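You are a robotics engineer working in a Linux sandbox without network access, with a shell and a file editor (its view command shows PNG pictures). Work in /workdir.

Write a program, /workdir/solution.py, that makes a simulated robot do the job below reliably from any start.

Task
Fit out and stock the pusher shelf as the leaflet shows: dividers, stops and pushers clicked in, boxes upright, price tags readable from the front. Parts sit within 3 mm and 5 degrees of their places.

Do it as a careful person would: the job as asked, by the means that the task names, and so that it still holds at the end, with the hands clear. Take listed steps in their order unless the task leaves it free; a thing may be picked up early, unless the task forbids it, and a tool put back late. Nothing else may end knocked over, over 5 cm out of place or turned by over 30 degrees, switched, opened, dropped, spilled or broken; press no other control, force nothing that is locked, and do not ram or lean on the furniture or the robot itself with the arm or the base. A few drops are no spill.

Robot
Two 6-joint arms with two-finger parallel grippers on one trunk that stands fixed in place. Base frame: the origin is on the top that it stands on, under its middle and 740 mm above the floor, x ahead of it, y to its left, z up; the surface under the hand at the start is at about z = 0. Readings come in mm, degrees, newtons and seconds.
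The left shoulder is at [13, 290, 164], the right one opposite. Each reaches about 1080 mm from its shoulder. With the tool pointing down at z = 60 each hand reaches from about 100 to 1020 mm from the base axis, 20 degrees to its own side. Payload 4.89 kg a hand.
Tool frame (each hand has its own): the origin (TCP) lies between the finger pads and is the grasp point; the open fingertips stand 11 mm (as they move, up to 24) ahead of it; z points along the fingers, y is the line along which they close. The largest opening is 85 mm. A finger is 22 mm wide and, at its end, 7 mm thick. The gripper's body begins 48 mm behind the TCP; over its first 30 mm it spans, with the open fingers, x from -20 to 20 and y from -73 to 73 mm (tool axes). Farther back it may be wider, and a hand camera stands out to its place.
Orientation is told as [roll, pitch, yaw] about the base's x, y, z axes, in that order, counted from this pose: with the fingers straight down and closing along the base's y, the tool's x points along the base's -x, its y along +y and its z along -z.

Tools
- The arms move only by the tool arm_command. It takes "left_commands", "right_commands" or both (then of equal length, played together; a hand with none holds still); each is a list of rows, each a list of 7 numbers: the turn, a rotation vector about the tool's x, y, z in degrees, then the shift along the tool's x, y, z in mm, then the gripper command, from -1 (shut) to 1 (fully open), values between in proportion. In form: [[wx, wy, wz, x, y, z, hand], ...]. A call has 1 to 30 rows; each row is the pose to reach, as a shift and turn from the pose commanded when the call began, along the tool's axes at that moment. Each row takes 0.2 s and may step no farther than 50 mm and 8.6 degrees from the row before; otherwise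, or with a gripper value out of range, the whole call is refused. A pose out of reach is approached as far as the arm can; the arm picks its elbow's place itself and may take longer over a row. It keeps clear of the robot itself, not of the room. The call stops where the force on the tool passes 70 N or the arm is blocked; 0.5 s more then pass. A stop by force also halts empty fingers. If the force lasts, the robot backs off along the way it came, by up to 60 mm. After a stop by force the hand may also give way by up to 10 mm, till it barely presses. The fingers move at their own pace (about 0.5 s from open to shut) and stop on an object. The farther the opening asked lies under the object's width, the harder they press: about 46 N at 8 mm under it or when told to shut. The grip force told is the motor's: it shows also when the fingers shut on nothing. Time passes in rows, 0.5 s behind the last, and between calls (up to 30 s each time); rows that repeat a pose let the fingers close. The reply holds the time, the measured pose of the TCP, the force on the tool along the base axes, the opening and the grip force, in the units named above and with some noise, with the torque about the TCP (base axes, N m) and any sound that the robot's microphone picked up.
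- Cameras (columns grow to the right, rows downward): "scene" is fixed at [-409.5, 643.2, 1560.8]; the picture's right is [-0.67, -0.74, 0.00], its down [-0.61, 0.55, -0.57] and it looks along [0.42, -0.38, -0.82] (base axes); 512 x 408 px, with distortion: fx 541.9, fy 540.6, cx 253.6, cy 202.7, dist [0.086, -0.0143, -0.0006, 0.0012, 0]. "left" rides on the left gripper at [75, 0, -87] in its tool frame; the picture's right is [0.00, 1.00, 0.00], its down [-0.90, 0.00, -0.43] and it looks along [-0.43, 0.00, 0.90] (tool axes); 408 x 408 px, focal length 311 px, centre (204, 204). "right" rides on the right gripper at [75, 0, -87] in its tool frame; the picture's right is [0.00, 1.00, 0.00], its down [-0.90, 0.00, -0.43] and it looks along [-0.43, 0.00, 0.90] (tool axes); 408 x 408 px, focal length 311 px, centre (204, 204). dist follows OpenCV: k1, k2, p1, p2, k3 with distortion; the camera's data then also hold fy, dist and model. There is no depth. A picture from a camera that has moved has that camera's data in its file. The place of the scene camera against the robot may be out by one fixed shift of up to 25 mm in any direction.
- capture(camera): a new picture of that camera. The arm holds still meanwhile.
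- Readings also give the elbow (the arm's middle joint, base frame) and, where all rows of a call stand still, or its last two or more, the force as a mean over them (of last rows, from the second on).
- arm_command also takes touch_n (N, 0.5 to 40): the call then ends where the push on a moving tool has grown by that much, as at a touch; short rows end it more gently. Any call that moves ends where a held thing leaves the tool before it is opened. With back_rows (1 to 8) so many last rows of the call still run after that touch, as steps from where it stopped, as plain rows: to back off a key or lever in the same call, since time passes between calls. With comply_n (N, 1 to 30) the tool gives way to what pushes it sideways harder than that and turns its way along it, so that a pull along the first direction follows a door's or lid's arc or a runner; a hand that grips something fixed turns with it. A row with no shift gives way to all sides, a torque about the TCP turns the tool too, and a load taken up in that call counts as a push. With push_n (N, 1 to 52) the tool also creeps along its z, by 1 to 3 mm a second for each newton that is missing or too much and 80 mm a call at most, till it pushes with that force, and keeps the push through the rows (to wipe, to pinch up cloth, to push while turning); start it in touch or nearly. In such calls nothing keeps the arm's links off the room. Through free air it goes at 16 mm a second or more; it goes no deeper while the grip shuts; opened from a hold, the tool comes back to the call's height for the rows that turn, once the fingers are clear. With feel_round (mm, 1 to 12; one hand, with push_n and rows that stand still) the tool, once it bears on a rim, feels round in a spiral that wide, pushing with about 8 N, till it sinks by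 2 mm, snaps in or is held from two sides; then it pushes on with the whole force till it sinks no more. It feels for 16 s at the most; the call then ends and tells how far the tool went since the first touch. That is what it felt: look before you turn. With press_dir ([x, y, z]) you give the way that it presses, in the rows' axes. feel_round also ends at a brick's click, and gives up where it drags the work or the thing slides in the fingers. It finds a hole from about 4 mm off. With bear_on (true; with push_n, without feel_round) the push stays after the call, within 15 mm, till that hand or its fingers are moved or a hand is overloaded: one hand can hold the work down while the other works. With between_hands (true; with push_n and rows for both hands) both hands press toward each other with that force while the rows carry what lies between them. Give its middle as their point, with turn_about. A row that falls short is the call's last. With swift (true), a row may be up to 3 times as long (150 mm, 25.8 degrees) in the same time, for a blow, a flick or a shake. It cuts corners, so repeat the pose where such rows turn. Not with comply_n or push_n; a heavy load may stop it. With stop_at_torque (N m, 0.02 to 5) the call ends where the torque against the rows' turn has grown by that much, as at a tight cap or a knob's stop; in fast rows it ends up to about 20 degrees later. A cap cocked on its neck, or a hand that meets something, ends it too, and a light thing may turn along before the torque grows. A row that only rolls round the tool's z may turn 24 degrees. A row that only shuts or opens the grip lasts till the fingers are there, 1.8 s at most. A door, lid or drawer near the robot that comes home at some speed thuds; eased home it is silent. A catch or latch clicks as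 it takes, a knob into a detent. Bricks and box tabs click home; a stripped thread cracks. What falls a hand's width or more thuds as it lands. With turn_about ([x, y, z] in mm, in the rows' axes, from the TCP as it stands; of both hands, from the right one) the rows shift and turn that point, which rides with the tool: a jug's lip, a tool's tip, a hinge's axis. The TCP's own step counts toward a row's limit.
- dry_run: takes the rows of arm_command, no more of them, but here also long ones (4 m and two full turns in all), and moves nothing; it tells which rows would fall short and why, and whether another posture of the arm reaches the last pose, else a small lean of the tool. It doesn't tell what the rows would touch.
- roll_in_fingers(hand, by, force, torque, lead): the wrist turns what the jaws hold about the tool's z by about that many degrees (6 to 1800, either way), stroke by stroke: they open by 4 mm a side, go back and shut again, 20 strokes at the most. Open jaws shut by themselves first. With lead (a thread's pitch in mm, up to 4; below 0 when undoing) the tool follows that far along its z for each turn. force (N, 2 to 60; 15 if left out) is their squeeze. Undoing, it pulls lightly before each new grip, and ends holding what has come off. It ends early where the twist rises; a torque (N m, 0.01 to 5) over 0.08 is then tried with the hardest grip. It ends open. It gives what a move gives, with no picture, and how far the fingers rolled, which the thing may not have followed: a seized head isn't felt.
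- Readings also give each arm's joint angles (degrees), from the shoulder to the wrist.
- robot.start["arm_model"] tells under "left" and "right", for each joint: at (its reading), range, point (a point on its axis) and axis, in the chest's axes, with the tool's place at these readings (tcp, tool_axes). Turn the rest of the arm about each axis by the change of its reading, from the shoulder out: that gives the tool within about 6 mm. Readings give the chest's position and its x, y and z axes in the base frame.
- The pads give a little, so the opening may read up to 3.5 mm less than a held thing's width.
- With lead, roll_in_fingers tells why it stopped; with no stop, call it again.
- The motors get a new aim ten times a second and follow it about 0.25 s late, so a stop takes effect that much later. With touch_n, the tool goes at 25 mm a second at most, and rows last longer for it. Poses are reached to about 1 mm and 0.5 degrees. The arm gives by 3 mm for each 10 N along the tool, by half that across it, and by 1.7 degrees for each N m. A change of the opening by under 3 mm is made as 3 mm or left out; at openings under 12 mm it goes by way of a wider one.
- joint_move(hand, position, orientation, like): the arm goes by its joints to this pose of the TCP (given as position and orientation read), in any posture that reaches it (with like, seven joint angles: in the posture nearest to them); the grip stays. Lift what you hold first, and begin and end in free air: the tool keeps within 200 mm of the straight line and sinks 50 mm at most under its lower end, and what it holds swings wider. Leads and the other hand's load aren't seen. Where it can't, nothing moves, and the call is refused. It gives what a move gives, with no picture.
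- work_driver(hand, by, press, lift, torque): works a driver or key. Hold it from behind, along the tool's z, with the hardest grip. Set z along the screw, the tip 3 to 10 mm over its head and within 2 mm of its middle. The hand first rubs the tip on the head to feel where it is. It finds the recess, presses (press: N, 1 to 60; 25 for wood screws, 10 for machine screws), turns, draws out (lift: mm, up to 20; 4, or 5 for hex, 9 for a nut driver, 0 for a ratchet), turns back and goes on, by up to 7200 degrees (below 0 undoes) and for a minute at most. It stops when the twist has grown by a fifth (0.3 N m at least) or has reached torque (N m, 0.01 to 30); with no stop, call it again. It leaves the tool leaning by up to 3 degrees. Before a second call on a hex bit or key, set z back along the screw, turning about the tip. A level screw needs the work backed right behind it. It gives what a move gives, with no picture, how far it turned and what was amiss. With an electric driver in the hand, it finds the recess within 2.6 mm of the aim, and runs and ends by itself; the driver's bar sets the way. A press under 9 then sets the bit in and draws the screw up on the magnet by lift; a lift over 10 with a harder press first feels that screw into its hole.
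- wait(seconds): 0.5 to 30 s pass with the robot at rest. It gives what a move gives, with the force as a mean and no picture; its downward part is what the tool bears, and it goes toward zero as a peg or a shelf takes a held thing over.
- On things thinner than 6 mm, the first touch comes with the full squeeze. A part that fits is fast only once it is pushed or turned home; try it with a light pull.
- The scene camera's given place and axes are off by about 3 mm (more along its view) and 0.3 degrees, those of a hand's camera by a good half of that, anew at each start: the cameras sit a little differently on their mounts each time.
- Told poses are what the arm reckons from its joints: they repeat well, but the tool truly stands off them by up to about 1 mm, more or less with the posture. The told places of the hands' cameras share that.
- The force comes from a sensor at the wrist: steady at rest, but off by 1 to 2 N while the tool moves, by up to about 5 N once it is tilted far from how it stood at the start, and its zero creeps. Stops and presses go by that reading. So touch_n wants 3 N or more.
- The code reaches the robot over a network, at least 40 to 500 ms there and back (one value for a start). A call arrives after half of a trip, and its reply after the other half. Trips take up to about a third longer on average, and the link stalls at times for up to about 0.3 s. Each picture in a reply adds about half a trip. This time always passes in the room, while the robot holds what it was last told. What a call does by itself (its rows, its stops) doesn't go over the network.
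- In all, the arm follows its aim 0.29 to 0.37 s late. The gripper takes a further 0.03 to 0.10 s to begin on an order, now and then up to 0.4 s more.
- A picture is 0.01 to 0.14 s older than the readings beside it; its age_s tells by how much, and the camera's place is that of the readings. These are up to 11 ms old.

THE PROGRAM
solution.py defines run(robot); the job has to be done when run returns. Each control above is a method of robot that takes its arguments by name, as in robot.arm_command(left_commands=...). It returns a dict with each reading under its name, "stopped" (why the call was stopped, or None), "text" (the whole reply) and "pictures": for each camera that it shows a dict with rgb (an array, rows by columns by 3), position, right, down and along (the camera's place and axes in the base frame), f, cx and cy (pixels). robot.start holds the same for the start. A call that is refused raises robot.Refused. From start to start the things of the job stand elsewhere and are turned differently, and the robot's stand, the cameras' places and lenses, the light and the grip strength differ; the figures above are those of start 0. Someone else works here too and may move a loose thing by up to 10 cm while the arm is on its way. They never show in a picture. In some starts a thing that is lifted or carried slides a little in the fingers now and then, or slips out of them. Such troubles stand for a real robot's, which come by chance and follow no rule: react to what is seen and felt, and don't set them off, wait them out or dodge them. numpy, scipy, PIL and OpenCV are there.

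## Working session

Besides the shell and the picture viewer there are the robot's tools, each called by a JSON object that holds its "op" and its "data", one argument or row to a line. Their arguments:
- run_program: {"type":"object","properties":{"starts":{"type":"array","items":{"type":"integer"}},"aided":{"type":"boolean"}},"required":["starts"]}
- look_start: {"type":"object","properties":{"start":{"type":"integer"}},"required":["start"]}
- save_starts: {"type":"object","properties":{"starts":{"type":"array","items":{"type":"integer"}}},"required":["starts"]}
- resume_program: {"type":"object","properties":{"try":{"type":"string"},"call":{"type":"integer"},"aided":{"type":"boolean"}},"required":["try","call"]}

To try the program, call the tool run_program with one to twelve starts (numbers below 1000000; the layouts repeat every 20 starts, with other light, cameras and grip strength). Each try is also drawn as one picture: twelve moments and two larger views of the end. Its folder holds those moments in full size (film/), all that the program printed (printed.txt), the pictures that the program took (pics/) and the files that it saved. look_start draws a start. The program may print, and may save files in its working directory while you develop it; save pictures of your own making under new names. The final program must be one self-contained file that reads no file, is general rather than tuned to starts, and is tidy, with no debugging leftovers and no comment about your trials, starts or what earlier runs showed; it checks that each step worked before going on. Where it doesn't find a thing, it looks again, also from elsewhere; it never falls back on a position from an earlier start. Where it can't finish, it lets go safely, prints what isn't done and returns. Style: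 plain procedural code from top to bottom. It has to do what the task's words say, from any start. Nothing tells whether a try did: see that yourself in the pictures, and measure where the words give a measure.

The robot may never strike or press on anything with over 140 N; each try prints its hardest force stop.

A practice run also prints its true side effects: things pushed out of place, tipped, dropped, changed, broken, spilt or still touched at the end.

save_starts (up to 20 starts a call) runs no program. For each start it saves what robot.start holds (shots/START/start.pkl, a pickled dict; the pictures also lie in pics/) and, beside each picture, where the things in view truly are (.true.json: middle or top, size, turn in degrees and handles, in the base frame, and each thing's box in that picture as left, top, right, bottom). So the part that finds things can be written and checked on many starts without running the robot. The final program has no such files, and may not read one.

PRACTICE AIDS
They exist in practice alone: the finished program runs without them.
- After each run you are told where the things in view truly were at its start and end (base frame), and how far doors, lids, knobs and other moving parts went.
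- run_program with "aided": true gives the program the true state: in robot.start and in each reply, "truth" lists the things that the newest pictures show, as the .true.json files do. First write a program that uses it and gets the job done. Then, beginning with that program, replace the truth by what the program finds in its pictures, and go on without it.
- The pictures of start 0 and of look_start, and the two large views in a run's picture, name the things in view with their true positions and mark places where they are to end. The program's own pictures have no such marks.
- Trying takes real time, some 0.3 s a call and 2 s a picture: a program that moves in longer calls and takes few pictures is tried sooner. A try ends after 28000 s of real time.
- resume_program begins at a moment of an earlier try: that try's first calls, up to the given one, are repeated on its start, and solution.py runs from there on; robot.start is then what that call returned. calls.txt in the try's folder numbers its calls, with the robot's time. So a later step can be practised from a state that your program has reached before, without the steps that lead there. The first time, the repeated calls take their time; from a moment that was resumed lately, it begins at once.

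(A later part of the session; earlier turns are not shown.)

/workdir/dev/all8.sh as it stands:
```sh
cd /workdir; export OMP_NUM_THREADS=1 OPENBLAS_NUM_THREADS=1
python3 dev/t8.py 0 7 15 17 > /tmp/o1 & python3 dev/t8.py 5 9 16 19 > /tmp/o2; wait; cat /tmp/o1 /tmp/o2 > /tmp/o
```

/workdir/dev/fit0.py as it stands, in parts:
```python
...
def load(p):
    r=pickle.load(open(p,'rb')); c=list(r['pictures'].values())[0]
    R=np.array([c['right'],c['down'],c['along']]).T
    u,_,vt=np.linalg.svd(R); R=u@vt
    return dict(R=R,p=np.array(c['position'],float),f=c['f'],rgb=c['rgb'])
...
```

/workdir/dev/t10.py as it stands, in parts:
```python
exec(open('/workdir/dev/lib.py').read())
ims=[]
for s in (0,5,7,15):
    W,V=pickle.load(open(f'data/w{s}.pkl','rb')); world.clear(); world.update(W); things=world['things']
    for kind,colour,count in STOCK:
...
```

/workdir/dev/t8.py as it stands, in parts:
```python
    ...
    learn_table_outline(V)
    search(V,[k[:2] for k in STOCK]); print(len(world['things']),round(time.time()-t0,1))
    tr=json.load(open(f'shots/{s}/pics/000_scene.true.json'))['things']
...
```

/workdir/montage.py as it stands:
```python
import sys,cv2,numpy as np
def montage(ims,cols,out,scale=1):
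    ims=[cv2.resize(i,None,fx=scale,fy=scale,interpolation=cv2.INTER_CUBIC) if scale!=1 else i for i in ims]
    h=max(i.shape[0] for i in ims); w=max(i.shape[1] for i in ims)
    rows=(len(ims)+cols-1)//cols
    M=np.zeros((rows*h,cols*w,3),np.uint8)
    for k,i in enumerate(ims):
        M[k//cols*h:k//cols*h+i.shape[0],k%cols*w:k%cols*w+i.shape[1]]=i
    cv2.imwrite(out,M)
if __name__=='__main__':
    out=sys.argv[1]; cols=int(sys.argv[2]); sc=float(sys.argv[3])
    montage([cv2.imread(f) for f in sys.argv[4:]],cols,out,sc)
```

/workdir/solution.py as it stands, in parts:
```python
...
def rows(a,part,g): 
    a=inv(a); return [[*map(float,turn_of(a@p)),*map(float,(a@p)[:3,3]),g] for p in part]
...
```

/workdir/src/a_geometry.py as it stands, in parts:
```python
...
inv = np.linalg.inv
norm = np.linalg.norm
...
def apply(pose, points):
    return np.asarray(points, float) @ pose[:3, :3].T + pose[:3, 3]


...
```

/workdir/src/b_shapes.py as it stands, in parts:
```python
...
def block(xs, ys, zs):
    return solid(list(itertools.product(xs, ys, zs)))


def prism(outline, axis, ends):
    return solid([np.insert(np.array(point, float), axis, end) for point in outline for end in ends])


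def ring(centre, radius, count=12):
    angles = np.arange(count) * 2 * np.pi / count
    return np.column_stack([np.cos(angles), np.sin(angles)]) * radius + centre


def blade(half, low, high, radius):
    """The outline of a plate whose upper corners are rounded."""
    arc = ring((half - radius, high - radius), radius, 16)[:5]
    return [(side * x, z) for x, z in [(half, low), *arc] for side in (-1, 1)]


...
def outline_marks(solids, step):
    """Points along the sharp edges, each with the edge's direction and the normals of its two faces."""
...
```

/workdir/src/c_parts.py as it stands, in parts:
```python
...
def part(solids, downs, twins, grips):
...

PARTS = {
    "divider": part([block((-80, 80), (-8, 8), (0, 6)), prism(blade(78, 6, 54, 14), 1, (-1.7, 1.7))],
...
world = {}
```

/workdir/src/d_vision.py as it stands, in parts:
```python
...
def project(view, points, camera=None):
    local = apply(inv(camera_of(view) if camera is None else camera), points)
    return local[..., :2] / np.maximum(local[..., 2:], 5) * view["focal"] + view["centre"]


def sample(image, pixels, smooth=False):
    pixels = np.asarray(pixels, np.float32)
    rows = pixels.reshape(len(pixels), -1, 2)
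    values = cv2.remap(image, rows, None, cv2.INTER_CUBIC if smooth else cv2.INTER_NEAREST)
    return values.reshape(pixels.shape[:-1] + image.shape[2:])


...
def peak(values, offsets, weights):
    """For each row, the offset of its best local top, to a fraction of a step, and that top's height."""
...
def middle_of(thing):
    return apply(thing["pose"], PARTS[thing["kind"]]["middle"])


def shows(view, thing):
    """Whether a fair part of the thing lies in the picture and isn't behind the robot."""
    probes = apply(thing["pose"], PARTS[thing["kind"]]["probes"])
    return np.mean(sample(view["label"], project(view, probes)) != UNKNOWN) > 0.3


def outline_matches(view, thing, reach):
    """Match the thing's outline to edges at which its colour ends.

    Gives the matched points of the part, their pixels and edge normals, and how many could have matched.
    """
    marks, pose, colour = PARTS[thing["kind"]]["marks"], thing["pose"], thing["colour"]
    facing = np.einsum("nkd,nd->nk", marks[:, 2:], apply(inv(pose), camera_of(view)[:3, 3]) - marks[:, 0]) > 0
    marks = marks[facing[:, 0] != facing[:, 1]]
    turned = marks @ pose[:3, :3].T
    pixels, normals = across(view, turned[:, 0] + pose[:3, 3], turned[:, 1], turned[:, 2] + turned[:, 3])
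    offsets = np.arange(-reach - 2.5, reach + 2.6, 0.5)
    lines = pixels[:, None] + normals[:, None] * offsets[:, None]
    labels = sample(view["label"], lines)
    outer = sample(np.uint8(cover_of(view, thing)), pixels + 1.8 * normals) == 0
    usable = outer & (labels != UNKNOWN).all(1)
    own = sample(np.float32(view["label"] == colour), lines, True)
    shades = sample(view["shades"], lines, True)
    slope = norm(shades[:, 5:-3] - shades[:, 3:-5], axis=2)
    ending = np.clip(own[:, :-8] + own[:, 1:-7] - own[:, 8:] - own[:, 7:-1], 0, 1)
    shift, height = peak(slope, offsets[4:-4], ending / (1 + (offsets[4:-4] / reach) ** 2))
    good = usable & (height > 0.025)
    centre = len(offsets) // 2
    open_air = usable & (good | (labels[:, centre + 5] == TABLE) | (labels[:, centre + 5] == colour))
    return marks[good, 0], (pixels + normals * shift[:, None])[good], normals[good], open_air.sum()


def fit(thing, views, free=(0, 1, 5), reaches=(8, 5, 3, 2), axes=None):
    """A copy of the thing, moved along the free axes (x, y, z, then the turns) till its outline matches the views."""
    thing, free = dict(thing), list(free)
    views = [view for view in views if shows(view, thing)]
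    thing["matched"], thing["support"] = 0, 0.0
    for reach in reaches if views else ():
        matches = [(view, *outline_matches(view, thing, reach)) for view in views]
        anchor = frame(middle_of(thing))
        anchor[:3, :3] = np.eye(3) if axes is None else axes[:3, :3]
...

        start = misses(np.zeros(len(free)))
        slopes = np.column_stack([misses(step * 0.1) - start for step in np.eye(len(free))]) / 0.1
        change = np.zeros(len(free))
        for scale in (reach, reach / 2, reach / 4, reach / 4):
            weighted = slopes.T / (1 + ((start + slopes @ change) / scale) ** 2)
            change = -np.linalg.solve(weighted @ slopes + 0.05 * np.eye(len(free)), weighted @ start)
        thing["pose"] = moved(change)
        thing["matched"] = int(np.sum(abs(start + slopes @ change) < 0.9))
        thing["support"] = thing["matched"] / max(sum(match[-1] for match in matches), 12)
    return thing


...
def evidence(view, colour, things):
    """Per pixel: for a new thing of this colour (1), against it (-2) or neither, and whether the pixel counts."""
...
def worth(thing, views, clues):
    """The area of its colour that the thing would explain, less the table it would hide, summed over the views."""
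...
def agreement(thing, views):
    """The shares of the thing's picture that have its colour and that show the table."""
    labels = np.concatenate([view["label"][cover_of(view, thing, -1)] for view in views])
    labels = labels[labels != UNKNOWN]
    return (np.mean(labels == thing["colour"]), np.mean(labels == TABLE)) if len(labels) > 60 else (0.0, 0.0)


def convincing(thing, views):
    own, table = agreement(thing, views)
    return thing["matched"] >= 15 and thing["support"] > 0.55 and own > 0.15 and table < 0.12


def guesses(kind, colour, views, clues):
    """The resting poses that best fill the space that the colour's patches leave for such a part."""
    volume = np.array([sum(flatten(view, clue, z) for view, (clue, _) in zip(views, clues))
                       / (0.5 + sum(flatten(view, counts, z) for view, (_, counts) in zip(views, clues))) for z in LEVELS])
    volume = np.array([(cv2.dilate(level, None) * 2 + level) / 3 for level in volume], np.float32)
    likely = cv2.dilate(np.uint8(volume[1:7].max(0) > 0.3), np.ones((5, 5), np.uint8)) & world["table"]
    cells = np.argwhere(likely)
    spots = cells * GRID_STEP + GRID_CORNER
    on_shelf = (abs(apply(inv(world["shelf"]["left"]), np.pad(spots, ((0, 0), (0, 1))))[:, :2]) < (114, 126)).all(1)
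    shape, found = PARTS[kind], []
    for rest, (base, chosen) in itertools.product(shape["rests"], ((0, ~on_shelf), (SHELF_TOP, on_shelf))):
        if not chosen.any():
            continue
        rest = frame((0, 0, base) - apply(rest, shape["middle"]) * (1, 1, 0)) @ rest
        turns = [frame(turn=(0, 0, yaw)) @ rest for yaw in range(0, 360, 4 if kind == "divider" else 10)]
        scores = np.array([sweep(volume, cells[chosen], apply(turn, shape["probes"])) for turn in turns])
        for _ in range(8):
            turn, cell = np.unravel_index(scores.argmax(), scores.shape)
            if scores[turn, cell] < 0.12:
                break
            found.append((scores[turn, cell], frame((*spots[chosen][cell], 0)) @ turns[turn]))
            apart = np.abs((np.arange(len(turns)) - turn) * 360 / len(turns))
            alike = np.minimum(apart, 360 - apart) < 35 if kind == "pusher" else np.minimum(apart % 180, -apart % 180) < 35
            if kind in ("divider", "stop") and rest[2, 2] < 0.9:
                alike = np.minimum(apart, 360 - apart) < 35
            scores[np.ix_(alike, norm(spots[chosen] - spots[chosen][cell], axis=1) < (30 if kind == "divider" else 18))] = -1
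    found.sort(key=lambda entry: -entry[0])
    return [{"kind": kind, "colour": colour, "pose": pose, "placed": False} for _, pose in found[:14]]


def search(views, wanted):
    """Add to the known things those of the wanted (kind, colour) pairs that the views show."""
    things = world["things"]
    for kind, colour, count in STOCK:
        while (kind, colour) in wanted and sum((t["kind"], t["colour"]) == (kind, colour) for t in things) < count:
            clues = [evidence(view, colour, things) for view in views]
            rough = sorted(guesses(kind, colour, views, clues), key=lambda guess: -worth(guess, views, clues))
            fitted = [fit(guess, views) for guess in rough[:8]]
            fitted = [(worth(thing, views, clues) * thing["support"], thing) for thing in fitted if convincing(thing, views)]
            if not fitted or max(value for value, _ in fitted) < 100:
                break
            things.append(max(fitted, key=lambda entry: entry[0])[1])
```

View /workdir/view/a.png

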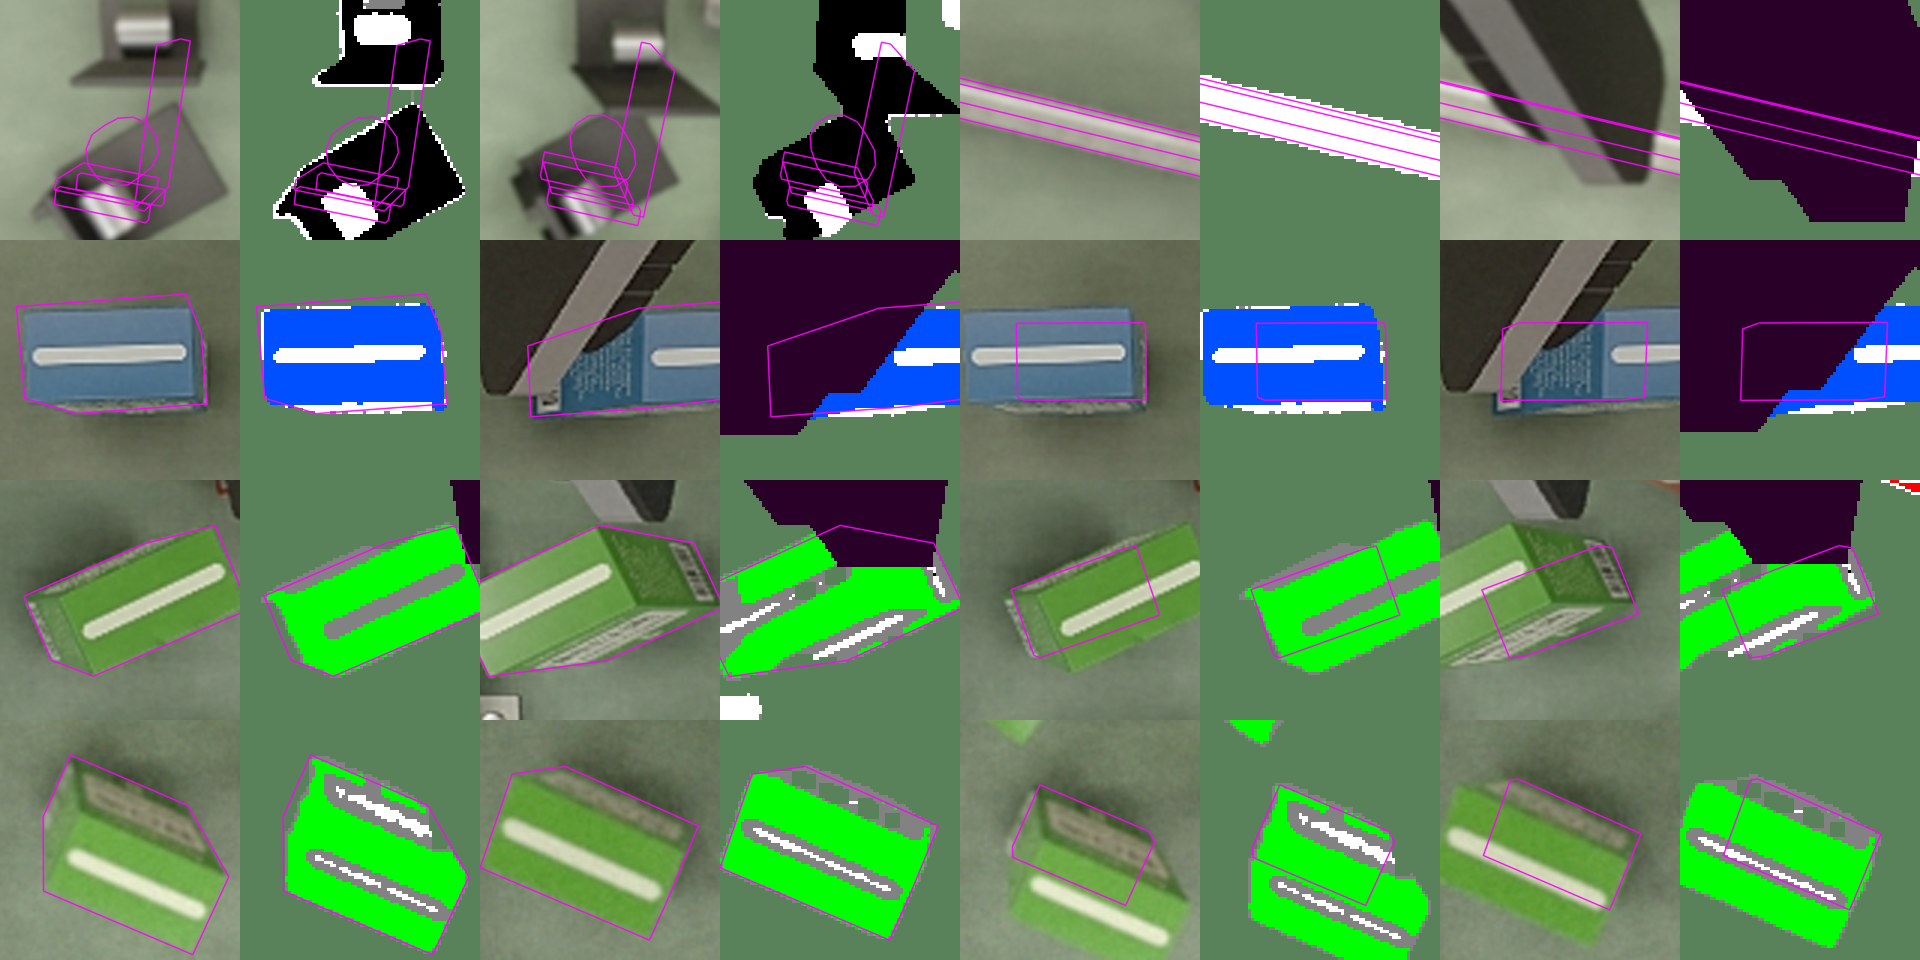

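```bash
cd /workdir; python3 - <<'E'
p='src/d_vision.py'; s=open(p).read()
a=s.index('    own = sample(np.float32(view["label"] == colour), lines, True)'); b=s.index('def fit(thing')
s=s[:a]+'''    shades = sample(view["shades"], lines, True)
    slope = norm(shades[:, 5:-3] - shades[:, 3:-5], axis=2)
    own, table = np.float32(labels == colour), np.float32(labels == TABLE)
    ending = np.clip(own[:, :-8] + own[:, 1:-7] - own[:, 8:] - own[:, 7:-1], 0, 1)
    ending = np.maximum(ending, table[:, 8:] * (0.8 - 0.5 * table[:, :-8]))
    shift, height = peak(np.sqrt(np.maximum(slope - 0.02, 0)), offsets[4:-4], ending / (1 + (offsets[4:-4] / reach) ** 2))
    good = usable & (height > 0.04)
    clear = usable & (good | np.isin(labels[:, len(offsets) // 2 + 5], (TABLE, colour)))
    return marks[good, 0], (pixels + normals * shift[:, None])[good], normals[good], clear.sum()


'''+s[b:]
s=s.replace("abs(start + slopes @ change) < 0.9","abs(start + slopes @ change) < 1.2")
s=s.replace("reaches=(8, 5, 3, 2)","reaches=(8, 6, 4, 3, 2)")
s=s.replace("for _ in range(8):\n            turn, cell","for _ in range(12):\n            turn, cell")
s=s.replace("for _, pose in found[:14]]","for _, pose in found]")
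a=s.index('def search(')
s=s[:a]+'''def missing(kind, colour):
    count = next(count for *sort, count in STOCK if sort == [kind, colour])
    return count - sum((thing["kind"], thing["colour"]) == (kind, colour) for thing in world["things"])


def search(views):
    """Add to the known things those missing ones that the views show."""
    for kind, colour, _ in STOCK:
        wanted = None
        while 0 < missing(kind, colour) != wanted:
            wanted = missing(kind, colour)
            clues = [evidence(view, colour, world["things"]) for view in views]
            fitted = [fit(guess, views) for guess in guesses(kind, colour, views, clues)[:10 + 8 * wanted]]
            fitted = [(thing, worth(thing, views, clues)) for thing in fitted if convincing(thing, views)]
            for thing, value in sorted(fitted, key=lambda entry: -entry[1] * entry[0]["support"] ** 2):
                if missing(kind, colour) and worth(thing, views, clues) > max(0.6 * value, 100):
                    world["things"].append(thing)
                    clues = [evidence(view, colour, world["things"]) for view in views]
'''
s=s.replace('thing["support"] > 0.55 and own > 0.15 and table < 0.12','thing["support"] > 0.6 and own > 0.15 and table < 0.15')
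open(p,'w').write(s)
E
sed -i 's/search(V,\[k\[:2\] for k in STOCK\])/search(V)/' dev/t8.py
bash dev/all8.sh; grep -E '^[0-9]' /tmp/o ; awk '/^   /' /tmp/o | grep -E 's0\.[0-7]'; echo; grep -E 'tilt [1-9]' /tmp/o
```

```text
18 14.2
19 14.6
19 13.7
19 13.2
19 14.6
19 14.7
19 13.1
19 13.7
   black pusher (299.9,337.5,33.0) yaw 1.1 tilt 0 n252 s0.73 [0.8  0.02] (array([0.9, 0.5, 0. ]), -90.0, 0)
   white divider (201.8,207.0,27.0) yaw -94.8 tilt 0 n539 s0.76 [0.99 0.01] (array([-0.2, -0. , -0. ]), -5.0, 0)
   white divider (303.8,219.5,27.0) yaw -94.2 tilt 0 n530 s0.66 [1. 0.] (array([ 0.8, -0.5,  0. ]), -4.0, 0)
   white divider (389.5,159.7,27.0) yaw -87.8 tilt 0 n611 s0.79 [0.99 0.01] (array([ 0.5, -0.3, -0. ]), 2.0, 0)
   green box (375.1,-231.5,45.0) yaw 51.4 tilt 0 n392 s0.79 [0.63 0.01] (array([ 0.1, -0.5,  0. ]), -37.0, 0)
   blue box (438.1,-411.8,45.0) yaw -177.9 tilt 0 n95 s0.61 [0.77 0.  ] (array([ 1.1, -0.8,  0. ]), -88.0, 0)
   white divider (134.3,203.8,27.0) yaw 83.6 tilt 0 n542 s0.75 [1. 0.] (array([-0.7,  0.8,  0. ]), -6.0, 0)
   white divider (203.3,224.7,27.0) yaw 64.6 tilt 0 n533 s0.76 [1. 0.] (array([-0.7, -0.3,  0. ]), -25.0, 0)
   white divider (122.8,89.1,27.0) yaw -99.3 tilt 0 n589 s0.79 [0.99 0.01] (array([-0.2,  0.1, -0. ]), -9.0, 0)
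   white divider (456.4,203.0,27.0) yaw -102.7 tilt 0 n237 s0.71 [0.99 0.01] (array([0.4, 0. , 0. ]), -13.0, 0)

   black pusher (234.0,346.1,18.0) yaw 119.8 tilt 90 n388 s0.92 [0.81 0.01] (array([1. , 0.1, 0. ]), 29.0, 90)
   orange stop (202.5,310.6,5.5) yaw -83.7 tilt 101 n262 s0.88 [1. 0.] (array([ 0.5,  0.6, -0.5]), 6.0, 101)
   orange stop (498.7,285.2,5.5) yaw -118.7 tilt 101 n62 s0.97 [1. 0.] (array([ 0.7,  1.2, -0.5]), -29.0, 101)
   white divider (331.9,138.6,5.2) yaw 96.1 tilt 97 n874 s0.84 [1. 0.] (array([-0.1, -0.4,  0.2]), -174.0, 98)
   orange stop (389.0,413.6,5.5) yaw -91.0 tilt 101 n215 s0.97 [1. 0.] (array([-0. , -0.4, -0.5]), -1.0, 101)
   black pusher (361.4,352.0,18.0) yaw -165.2 tilt 90 n301 s0.99 [0.78 0.01] (array([ 0.4, -0. ,  0. ]), 105.0, 90)
   white divider (390.2,222.5,5.2) yaw -109.1 tilt 97 n618 s0.93 [0.99 0.  ] (array([ 0.2, -0.5,  0.2]), -19.0, 98)
   orange stop (220.0,449.0,5.5) yaw 98.1 tilt 101 n218 s0.95 [1. 0.] (array([-0. ,  1. , -0.5]), -172.0, 101)
   orange stop (283.8,454.0,5.5) yaw 0.1 tilt 101 n177 s0.95 [1. 0.] 
   black pusher (223.2,356.4,18.0) yaw -75.7 tilt 90 n391 s0.94 [0.85 0.01] (array([0.2, 1.4, 0. ]), -165.0, 90)
   orange stop (224.9,540.1,5.5) yaw 122.0 tilt 101 n171 s0.98 [1. 0.] (array([-1.1,  1.1, -0.5]), -148.0, 101)
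   orange stop (233.2,465.3,5.5) yaw 33.1 tilt 101 n201 s0.95 [1. 0.] (array([-0.8,  0.3, -0.5]), 123.0, 101)
   black pusher (208.3,379.3,18.0) yaw 83.2 tilt 90 n413 s1.00 [0.88 0.01] (array([-0.7,  0.3,  0. ]), -7.0, 90)
   white divider (334.4,213.2,5.2) yaw -76.6 tilt 97 n802 s0.84 [1. 0.] (array([0.4, 0.2, 0.2]), 13.0, 98)
   white divider (240.4,199.6,5.2) yaw -83.9 tilt 97 n656 s0.86 [1. 0.] (array([ 0.4, -0.4,  0.2]), 6.0, 98)
```

```bash
cd /workdir; sed -n 1,24p /tmp/o | cut -c1-120; cat > dev/t11.py <<'E'
exec(open('/workdir/dev/lib.py').read())
def mk(q):
    return {
 'divider':[block((-q['dl'],q['dl']),(-q['dw'],q['dw']),(0,q['df'])),prism(blade(q['db'],q['df'],q['dh'],q['dr']),1,(-q['dt'],q['dt']))],
 'stop':[block((-q['sw'],q['sw']),(-q['sl'],q['sl']),(0,q['sf'])),prism(blade(q['sb'],q['sf'],q['sh'],q['sr']),0,(-q['st'],q['st']))],
 'pusher':[block((q['p0'],q['p1']),(-q['pw'],q['pw']),(q['pz'],q['ph'])),block((q['p1'],q['b1']),(-q['bw'],q['bw']),(q['bz'],q['bh'])),block((q['r0'],q['r1']),(q['ri'],q['ro']),(0,q['bz'])),block((q['r0'],q['r1']),(-q['ro'],-q['ri']),(0,q['bz'])),prism(ring((q['cx'],q['cz']),q['cr']),1,(-q['cw'],q['cw']))],
 'tag':[block((-q['tx'],q['tx']),(-q['ty'],q['ty']),(0,q['tz']))],'box':[block((-q['bx'],q['bx']),(-q['by'],q['by']),(0,q['bzz']))]}
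Q=dict(dl=80,dw=8,df=6,db=78,dh=54,dr=14,dt=1.7,sw=8,sl=23,sf=6,sb=23,sh=36,sr=6,st=2,p0=-18,p1=-14,pw=22,pz=6,bz=6,ph=66,b1=18,bw=18,bh=10,r0=-18,r1=18,ri=11.5,ro=16.5,cx=-2,cz=22,cr=12,cw=10,tx=15,ty=26,tz=16,bx=15,by=28,bzz=90)
K=list(Q)
def corners(q): return {k:[b['corners'] for b in v] for k,v in mk(q).items()}
WS=[pickle.load(open(f'data/w{s}.pkl','rb')) for s in (0,5,7,9,15,16,17,19)]
for it in range(3):
    M=mk(Q); C0=corners(Q); dC={}
    for k in K:
        q=dict(Q); q[k]+=.01; c=corners(q); dC[k]={kk:[(a-b)/.01 for a,b in zip(c[kk],C0[kk])] for kk in c}
    # derivative of each mark
    dM={}
    for kind,sol in M.items():
        PARTS[kind]['solids']=sol; PARTS[kind]['marks']=outline_marks(sol,3); D=[]
        for si,b in enumerate(sol):
            for st,en,_,_ in b['edges']:
                i=norm(b['corners']-st,axis=1).argmin(); j=norm(b['corners']-en,axis=1).argmin(); n=max(1,round(norm(en-st)/3))
                for m in range(n):
                    t=(m+.5)/n; D.append([dC[k][kind][si][i]*(1-t)+dC[k][kind][si][j]*t for k in K])
        dM[kind]=np.array(D)
    A=[];B=[]
    for W,V in WS:
        world.clear(); world.update(W)
        for t in W['things']:
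            vs=[v for v in V if v['hand']==('left' if t['kind'] in('divider','stop','pusher') else 'right') and shows(v,t)]
            t=fit(t,vs,reaches=(3,2)); rows=[];res=[];rp=[]
            for v in vs:
                P,px,n,_=outline_matches(v,t,2.5)
                if not len(P): continue
                idx=norm(P[:,None]-PARTS[t['kind']]['marks'][None,:,0],axis=2).argmin(1)
                X=apply(t['pose'],P); u=project(v,X); r=((u-px)*n).sum(1)
                G=np.stack([((project(v,X+.1*e)-u)*n).sum(1)/.1 for e in np.eye(3)],1)
                J=np.einsum('nd,nkd->nk',G@t['pose'][:3,:3],dM[t['kind']][idx])
                c=X-middle_of(t); Jp=np.c_[G[:,:2],-G[:,0]*c[:,1]+G[:,1]*c[:,0]]
                dist=norm(X-v['told'][:3,3],axis=1)
                rows.append(np.c_[J,np.eye(5)[[list(M).index(t['kind'])]*len(J)]]);res.append(r);rp.append(Jp)
            if not rows: continue
            J=np.vstack(rows);r=np.concatenate(res);Jp=np.vstack(rp); w=1/np.sqrt(1+(r/.7)**2); J*=w[:,None];r=r*w;Jp*=w[:,None]
            Pm=np.linalg.pinv(Jp); A.append(J-Jp@(Pm@J)); B.append(r-Jp@(Pm@r))
    A=np.vstack(A);B=np.concatenate(B); H=A.T@A+np.eye(A.shape[1])*3
    d=-np.linalg.solve(H,A.T@B)
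    for k,x in zip(K,d): Q[k]+=x
    print(len(B),np.std(B).round(3),'bias',d[-5:].round(2))
print({k:(round(Q[k],1),round(.5/np.sqrt(1/inv(H)[i,i]),2)) for i,k in enumerate(K)})
E
python3 dev/t11.py | sed 's/np.float64//g'
```

```text
start 0 shelf [324. -48.  28.] 0.0 leaflet [616. -24.   0.] 6.000000000000002 [4, 7, 6] 3.8
left [323.41 -48.16  27.99] -0.07 0.83 [-1.42 -0.47 -2.53] [0.14 0.29 0.26] 4.0
right [321.86 -47.84  27.98] -0.01 0.89 [ 0.23 -0.87 -2.44] [ 0.28  0.1  -0.  ] 4.1
18 14.2
   red box (280.2,-315.8,45.0) yaw -9.2 tilt 0 n363 s0.96 [0.75 0.  ] (array([-0.8,  0.2,  0. ]), -99.0, 0)
   red box (456.9,-319.7,45.0) yaw -62.0 tilt 0 n91 s1.00 [0.57 0.03] (array([-1.1, -0.7,  0. ]), -152.0, 0)
   blue box (367.7,-342.8,45.0) yaw 89.8 tilt 0 n264 s0.86 [0.7  0.01] (array([-0.3,  0.2,  0. ]), 179.0, 0)
   blue box (476.9,-429.2,45.0) yaw -161.2 tilt 0 n117 s0.99 [0.69 0.02] (array([-0.1, -0.2,  0. ]), -71.0, 0)
   green box (285.7,-238.9,45.0) yaw 41.0 tilt 0 n395 s0.90 [0.63 0.03] (array([-0.3,  0.1,  0. ]), -49.0, 0)
   green box (413.7,-228.3,45.0) yaw -175.7 tilt 0 n312 s0.89 [0.63 0.09] (array([-0.3, -0.3,  0. ]), -86.0, 0)
   red tag (254.1,-479.3,8.0) yaw -151.3 tilt 0 n185 s0.99 [0.42 0.  ] (array([-0.9,  0.7, -0. ]), -62.0, 0)
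   blue tag (105.8,-137.7,8.0) yaw -16.1 tilt 0 n326 s0.94 [0.47 0.  ] (array([-1.2,  0.3, -0. ]), -106.0, 0)
   green tag (333.2,-402.7,8.0) yaw 177.0 tilt 0 n202 s0.97 [0.25 0.  ] (array([-0.8,  0.3,  0. ]), -93.0, 0)
   orange stop (164.9,337.8,18.0) yaw -116.7 tilt 0 n208 s0.90 [1. 0.] 
   orange stop (369.0,436.5,18.0) yaw -103.5 tilt 0 n224 s0.98 [0.99 0.  ] 
   orange stop (440.4,311.2,18.0) yaw -96.0 tilt 0 n64 s0.96 [1. 0.] (array([1.4, 0.2, 0. ]), -6.0, 0)
   black pusher (234.0,346.1,18.0) yaw 119.8 tilt 90 n388 s0.92 [0.81 0.01] (array([1. , 0.1, 0. ]), 29.0, 90)
   black pusher (379.6,319.5,33.0) yaw -10.9 tilt 0 n289 s0.89 [0.75 0.04] 
   black pusher (299.9,337.5,33.0) yaw 1.1 tilt 0 n252 s0.73 [0.8  0.02] (array([0.9, 0.5, 0. ]), -90.0, 0)
   white divider (113.0,114.0,27.0) yaw -59.6 tilt 0 n566 s0.80 [1. 0.] (array([0., 0., 0.]), 31.0, 0)
   white divider (201.8,207.0,27.0) yaw -94.8 tilt 0 n539 s0.76 [0.99 0.01] (array([-0.2, -0. , -0. ]), -5.0, 0)
   white divider (303.8,219.5,27.0) yaw -94.2 tilt 0 n530 s0.66 [1. 0.] (array([ 0.8, -0.5,  0. ]), -4.0, 0)
start 7 shelf [324. -96.  28.] 0.0 leaflet [600. -80.   0.] -3.0000000000000004 [4, 7, 6] 3.7
left [323.94 -97.44  27.98] 0.03 0.86 [ 0.52 -1.16  1.29] [ 0.07 -0.17  0.07] 3.8
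46512 0.34 bias [-0.08 -0.15  0.03 -0.2  -0.04]
46869 0.32 bias [-0.07 -0.12  0.09 -0.21 -0.03]
46721 0.321 bias [-0.06 -0.11  0.11 -0.2  -0.04]
{'dl': ((79.7), (0.04)), 'dw': ((7.8), (0.03)), 'df': ((7.2), (0.1)), 'db': ((79.2), (0.03)), 'dh': ((54.0), (0.05)), 'dr': ((13.5), (0.1)), 'dt': ((1.5), (0.02)), 'sw': ((7.7), (0.06)), 'sl': ((22.7), (0.06)), 'sf': ((7.3), (0.13)), 'sb': ((22.8), (0.05)), 'sh': ((36.1), (0.09)), 'sr': ((6.1), (0.14)), 'st': ((2.1), (0.04)), 'p0': ((-17.5), (0.08)), 'p1': ((-14.7), (0.08)), 'pw': ((21.2), (0.04)), 'pz': ((6.5), (0.09)), 'bz': ((6.3), (0.07)), 'ph': ((65.4), (0.08)), 'b1': ((17.9), (0.09)), 'bw': ((18.6), (0.05)), 'bh': ((9.8), (0.08)), 'r0': ((-17.6), (0.11)), 'r1': ((17.7), (0.09)), 'ri': ((12.0), (0.07)), 'ro': ((16.4), (0.06)), 'cx': ((-1.9), (0.18)), 'cz': ((21.4), (0.19)), 'cr': ((11.8), (0.21)), 'cw': ((9.0), (0.13)), 'tx': ((14.8), (0.06)), 'ty': ((25.9), (0.06)), 'tz': ((17.9), (0.06)), 'bx': ((14.7), (0.03)), 'by': ((27.7), (0.03)), 'bzz': ((90.8), (0.04))}
```

```bash
cd /workdir; python3 - <<'E'
p='src/c_parts.py'; s=open(p).read()
a=s.index('PARTS = {'); b=s.index('STOCK =')
s=s[:a]+'''# A grip is the axis along which the fingers close, the width there, and the points that may lie on the pads' middle line.
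PARTS = {
    "divider": part([block((-80, 80), (-8, 8), (0, 7)), prism(blade(79.5, 7, 54, 13.5), 1, (-1.5, 1.5))],
                    [(0, 0, -1), (0, 1, 0.14)], (0, 180),
                    [(1, 3, [(x, 0, 44) for x in (0, -25, 25)]),
                     (2, 7, [(x, y, 3.5) for x in (-55, 55) for y in (-4.5, 4.5)])]),
    "stop": part([block((-8, 8), (-23, 23), (0, 7)), prism(blade(23, 7, 36, 6), 0, (-2.1, 2.1))],
                 [(0, 0, -1), (1, 0, 0.2), (0, 1, 0)], (0, 180),
                 [(0, 4.2, [(0, 0, 25)]), (1, 46, [(0, 0, 10), (0, 0, 15)])]),
    "pusher": part([block((-18, -14.5), (-21.7, 21.7), (6, 66)), block((-14.5, 18), (-19, 19), (6, 10)),
                    block((-18, 18), (11.7, 16.5), (0, 6)), block((-18, 18), (-16.5, -11.7), (0, 6)),
                    prism(ring((-2, 21.7), 12), 1, (-9, 9))],
                   [(0, 0, -1), (-1, 0, 0), (0.12, 1, 0), (0.12, -1, 0), (0.87, 0, 0.5)], (0,),
                   [(1, 18, [(-2, 0, 22), (2, 0, 22)]), (0, 3.5, [(-16.25, 0, 55)]), (1, 43.4, [(-16, 0, 50), (-16, 0, 25)])]),
    "tag": part([block((-15, 15), (-26, 26), (0, 16))], [(0, 0, -1), (1, 0, 0), (0, 1, 0)], (0,),
                [(0, 30, [(0, 0, 11)]), (1, 52, [(0, 0, 11)])]),
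    "box": part([block((-15, 15), (-28, 28), (0, 90))], [(0, 0, -1), (1, 0, 0), (0, 1, 0)], (0, 180),
                [(1, 56, [(0, 0, 80), (0, 0, 60)]), (0, 30, [(0, 0, 80), (0, 0, 60)])]),
}
'''+s[b:]
open(p,'w').write(s)
E
cat > dev/t12.py <<'E'
exec(open('/workdir/dev/lib.py').read())
ims=[]
X,Y=np.meshgrid(np.arange(16,-16,-.25),np.arange(27,-27,-.25),indexing='ij')
for s in (0,5,7,9,15,16,17,19):
    W,V=pickle.load(open(f'data/w{s}.pkl','rb')); world.clear(); world.update(W)
    for t in world['things']:
        if t['kind']!='tag': continue
        vs=sorted([v for v in V if v['hand']=='right' and shows(v,t)],key=lambda v:-agreement(t,[v])[0]+norm(middle_of(t)-v['told'][:3,3])/1000)
        v=vs[0]; im=sample(v['rgb'],project(v,apply(t['pose'],np.dstack([X,Y,0*X+16]))),True)
        g=im.astype('f4').mean(2); lab=g[(abs(X)<9.5)&(abs(Y)<20)].reshape(-1,159); ink=np.clip(1-lab/np.percentile(lab,90),0,1); xs=X[:,0][abs(X[:,0])<9.5]; ys=Y[0][abs(Y[0])<20]
        c=(ink**2).sum(1)@xs/(ink**2).sum(); c2=(ink[:,abs(ys)<11]**2).sum(1)@xs/(ink[:,abs(ys)<11]**2).sum(); c3=(ink[:,abs(ys)>13]**2).sum(1)@xs/(ink[:,abs(ys)>13]**2).sum()
        im=np.vstack([im[...,::-1],np.zeros((22,216,3),'u1')]); cv2.putText(im,f'{c:.1f} {c2:.1f} {c3:.1f}',(5,145),0,.55,(255,255,255)); ims.append(im)
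montage(ims,6,'view/a.png')
E
python3 dev/t12.py
```

```text
/workdir/dev/t12.py:10: RuntimeWarning: divide by zero encountered in divide
  g=im.astype('f4').mean(2); lab=g[(abs(X)<9.5)&(abs(Y)<20)].reshape(-1,159); ink=np.clip(1-lab/np.percentile(lab,90),0,1); xs=X[:,0][abs(X[:,0])<9.5]; ys=Y[0][abs(Y[0])<20]
/workdir/dev/t12.py:10: RuntimeWarning: invalid value encountered in divide
  g=im.astype('f4').mean(2); lab=g[(abs(X)<9.5)&(abs(Y)<20)].reshape(-1,159); ink=np.clip(1-lab/np.percentile(lab,90),0,1); xs=X[:,0][abs(X[:,0])<9.5]; ys=Y[0][abs(Y[0])<20]
```

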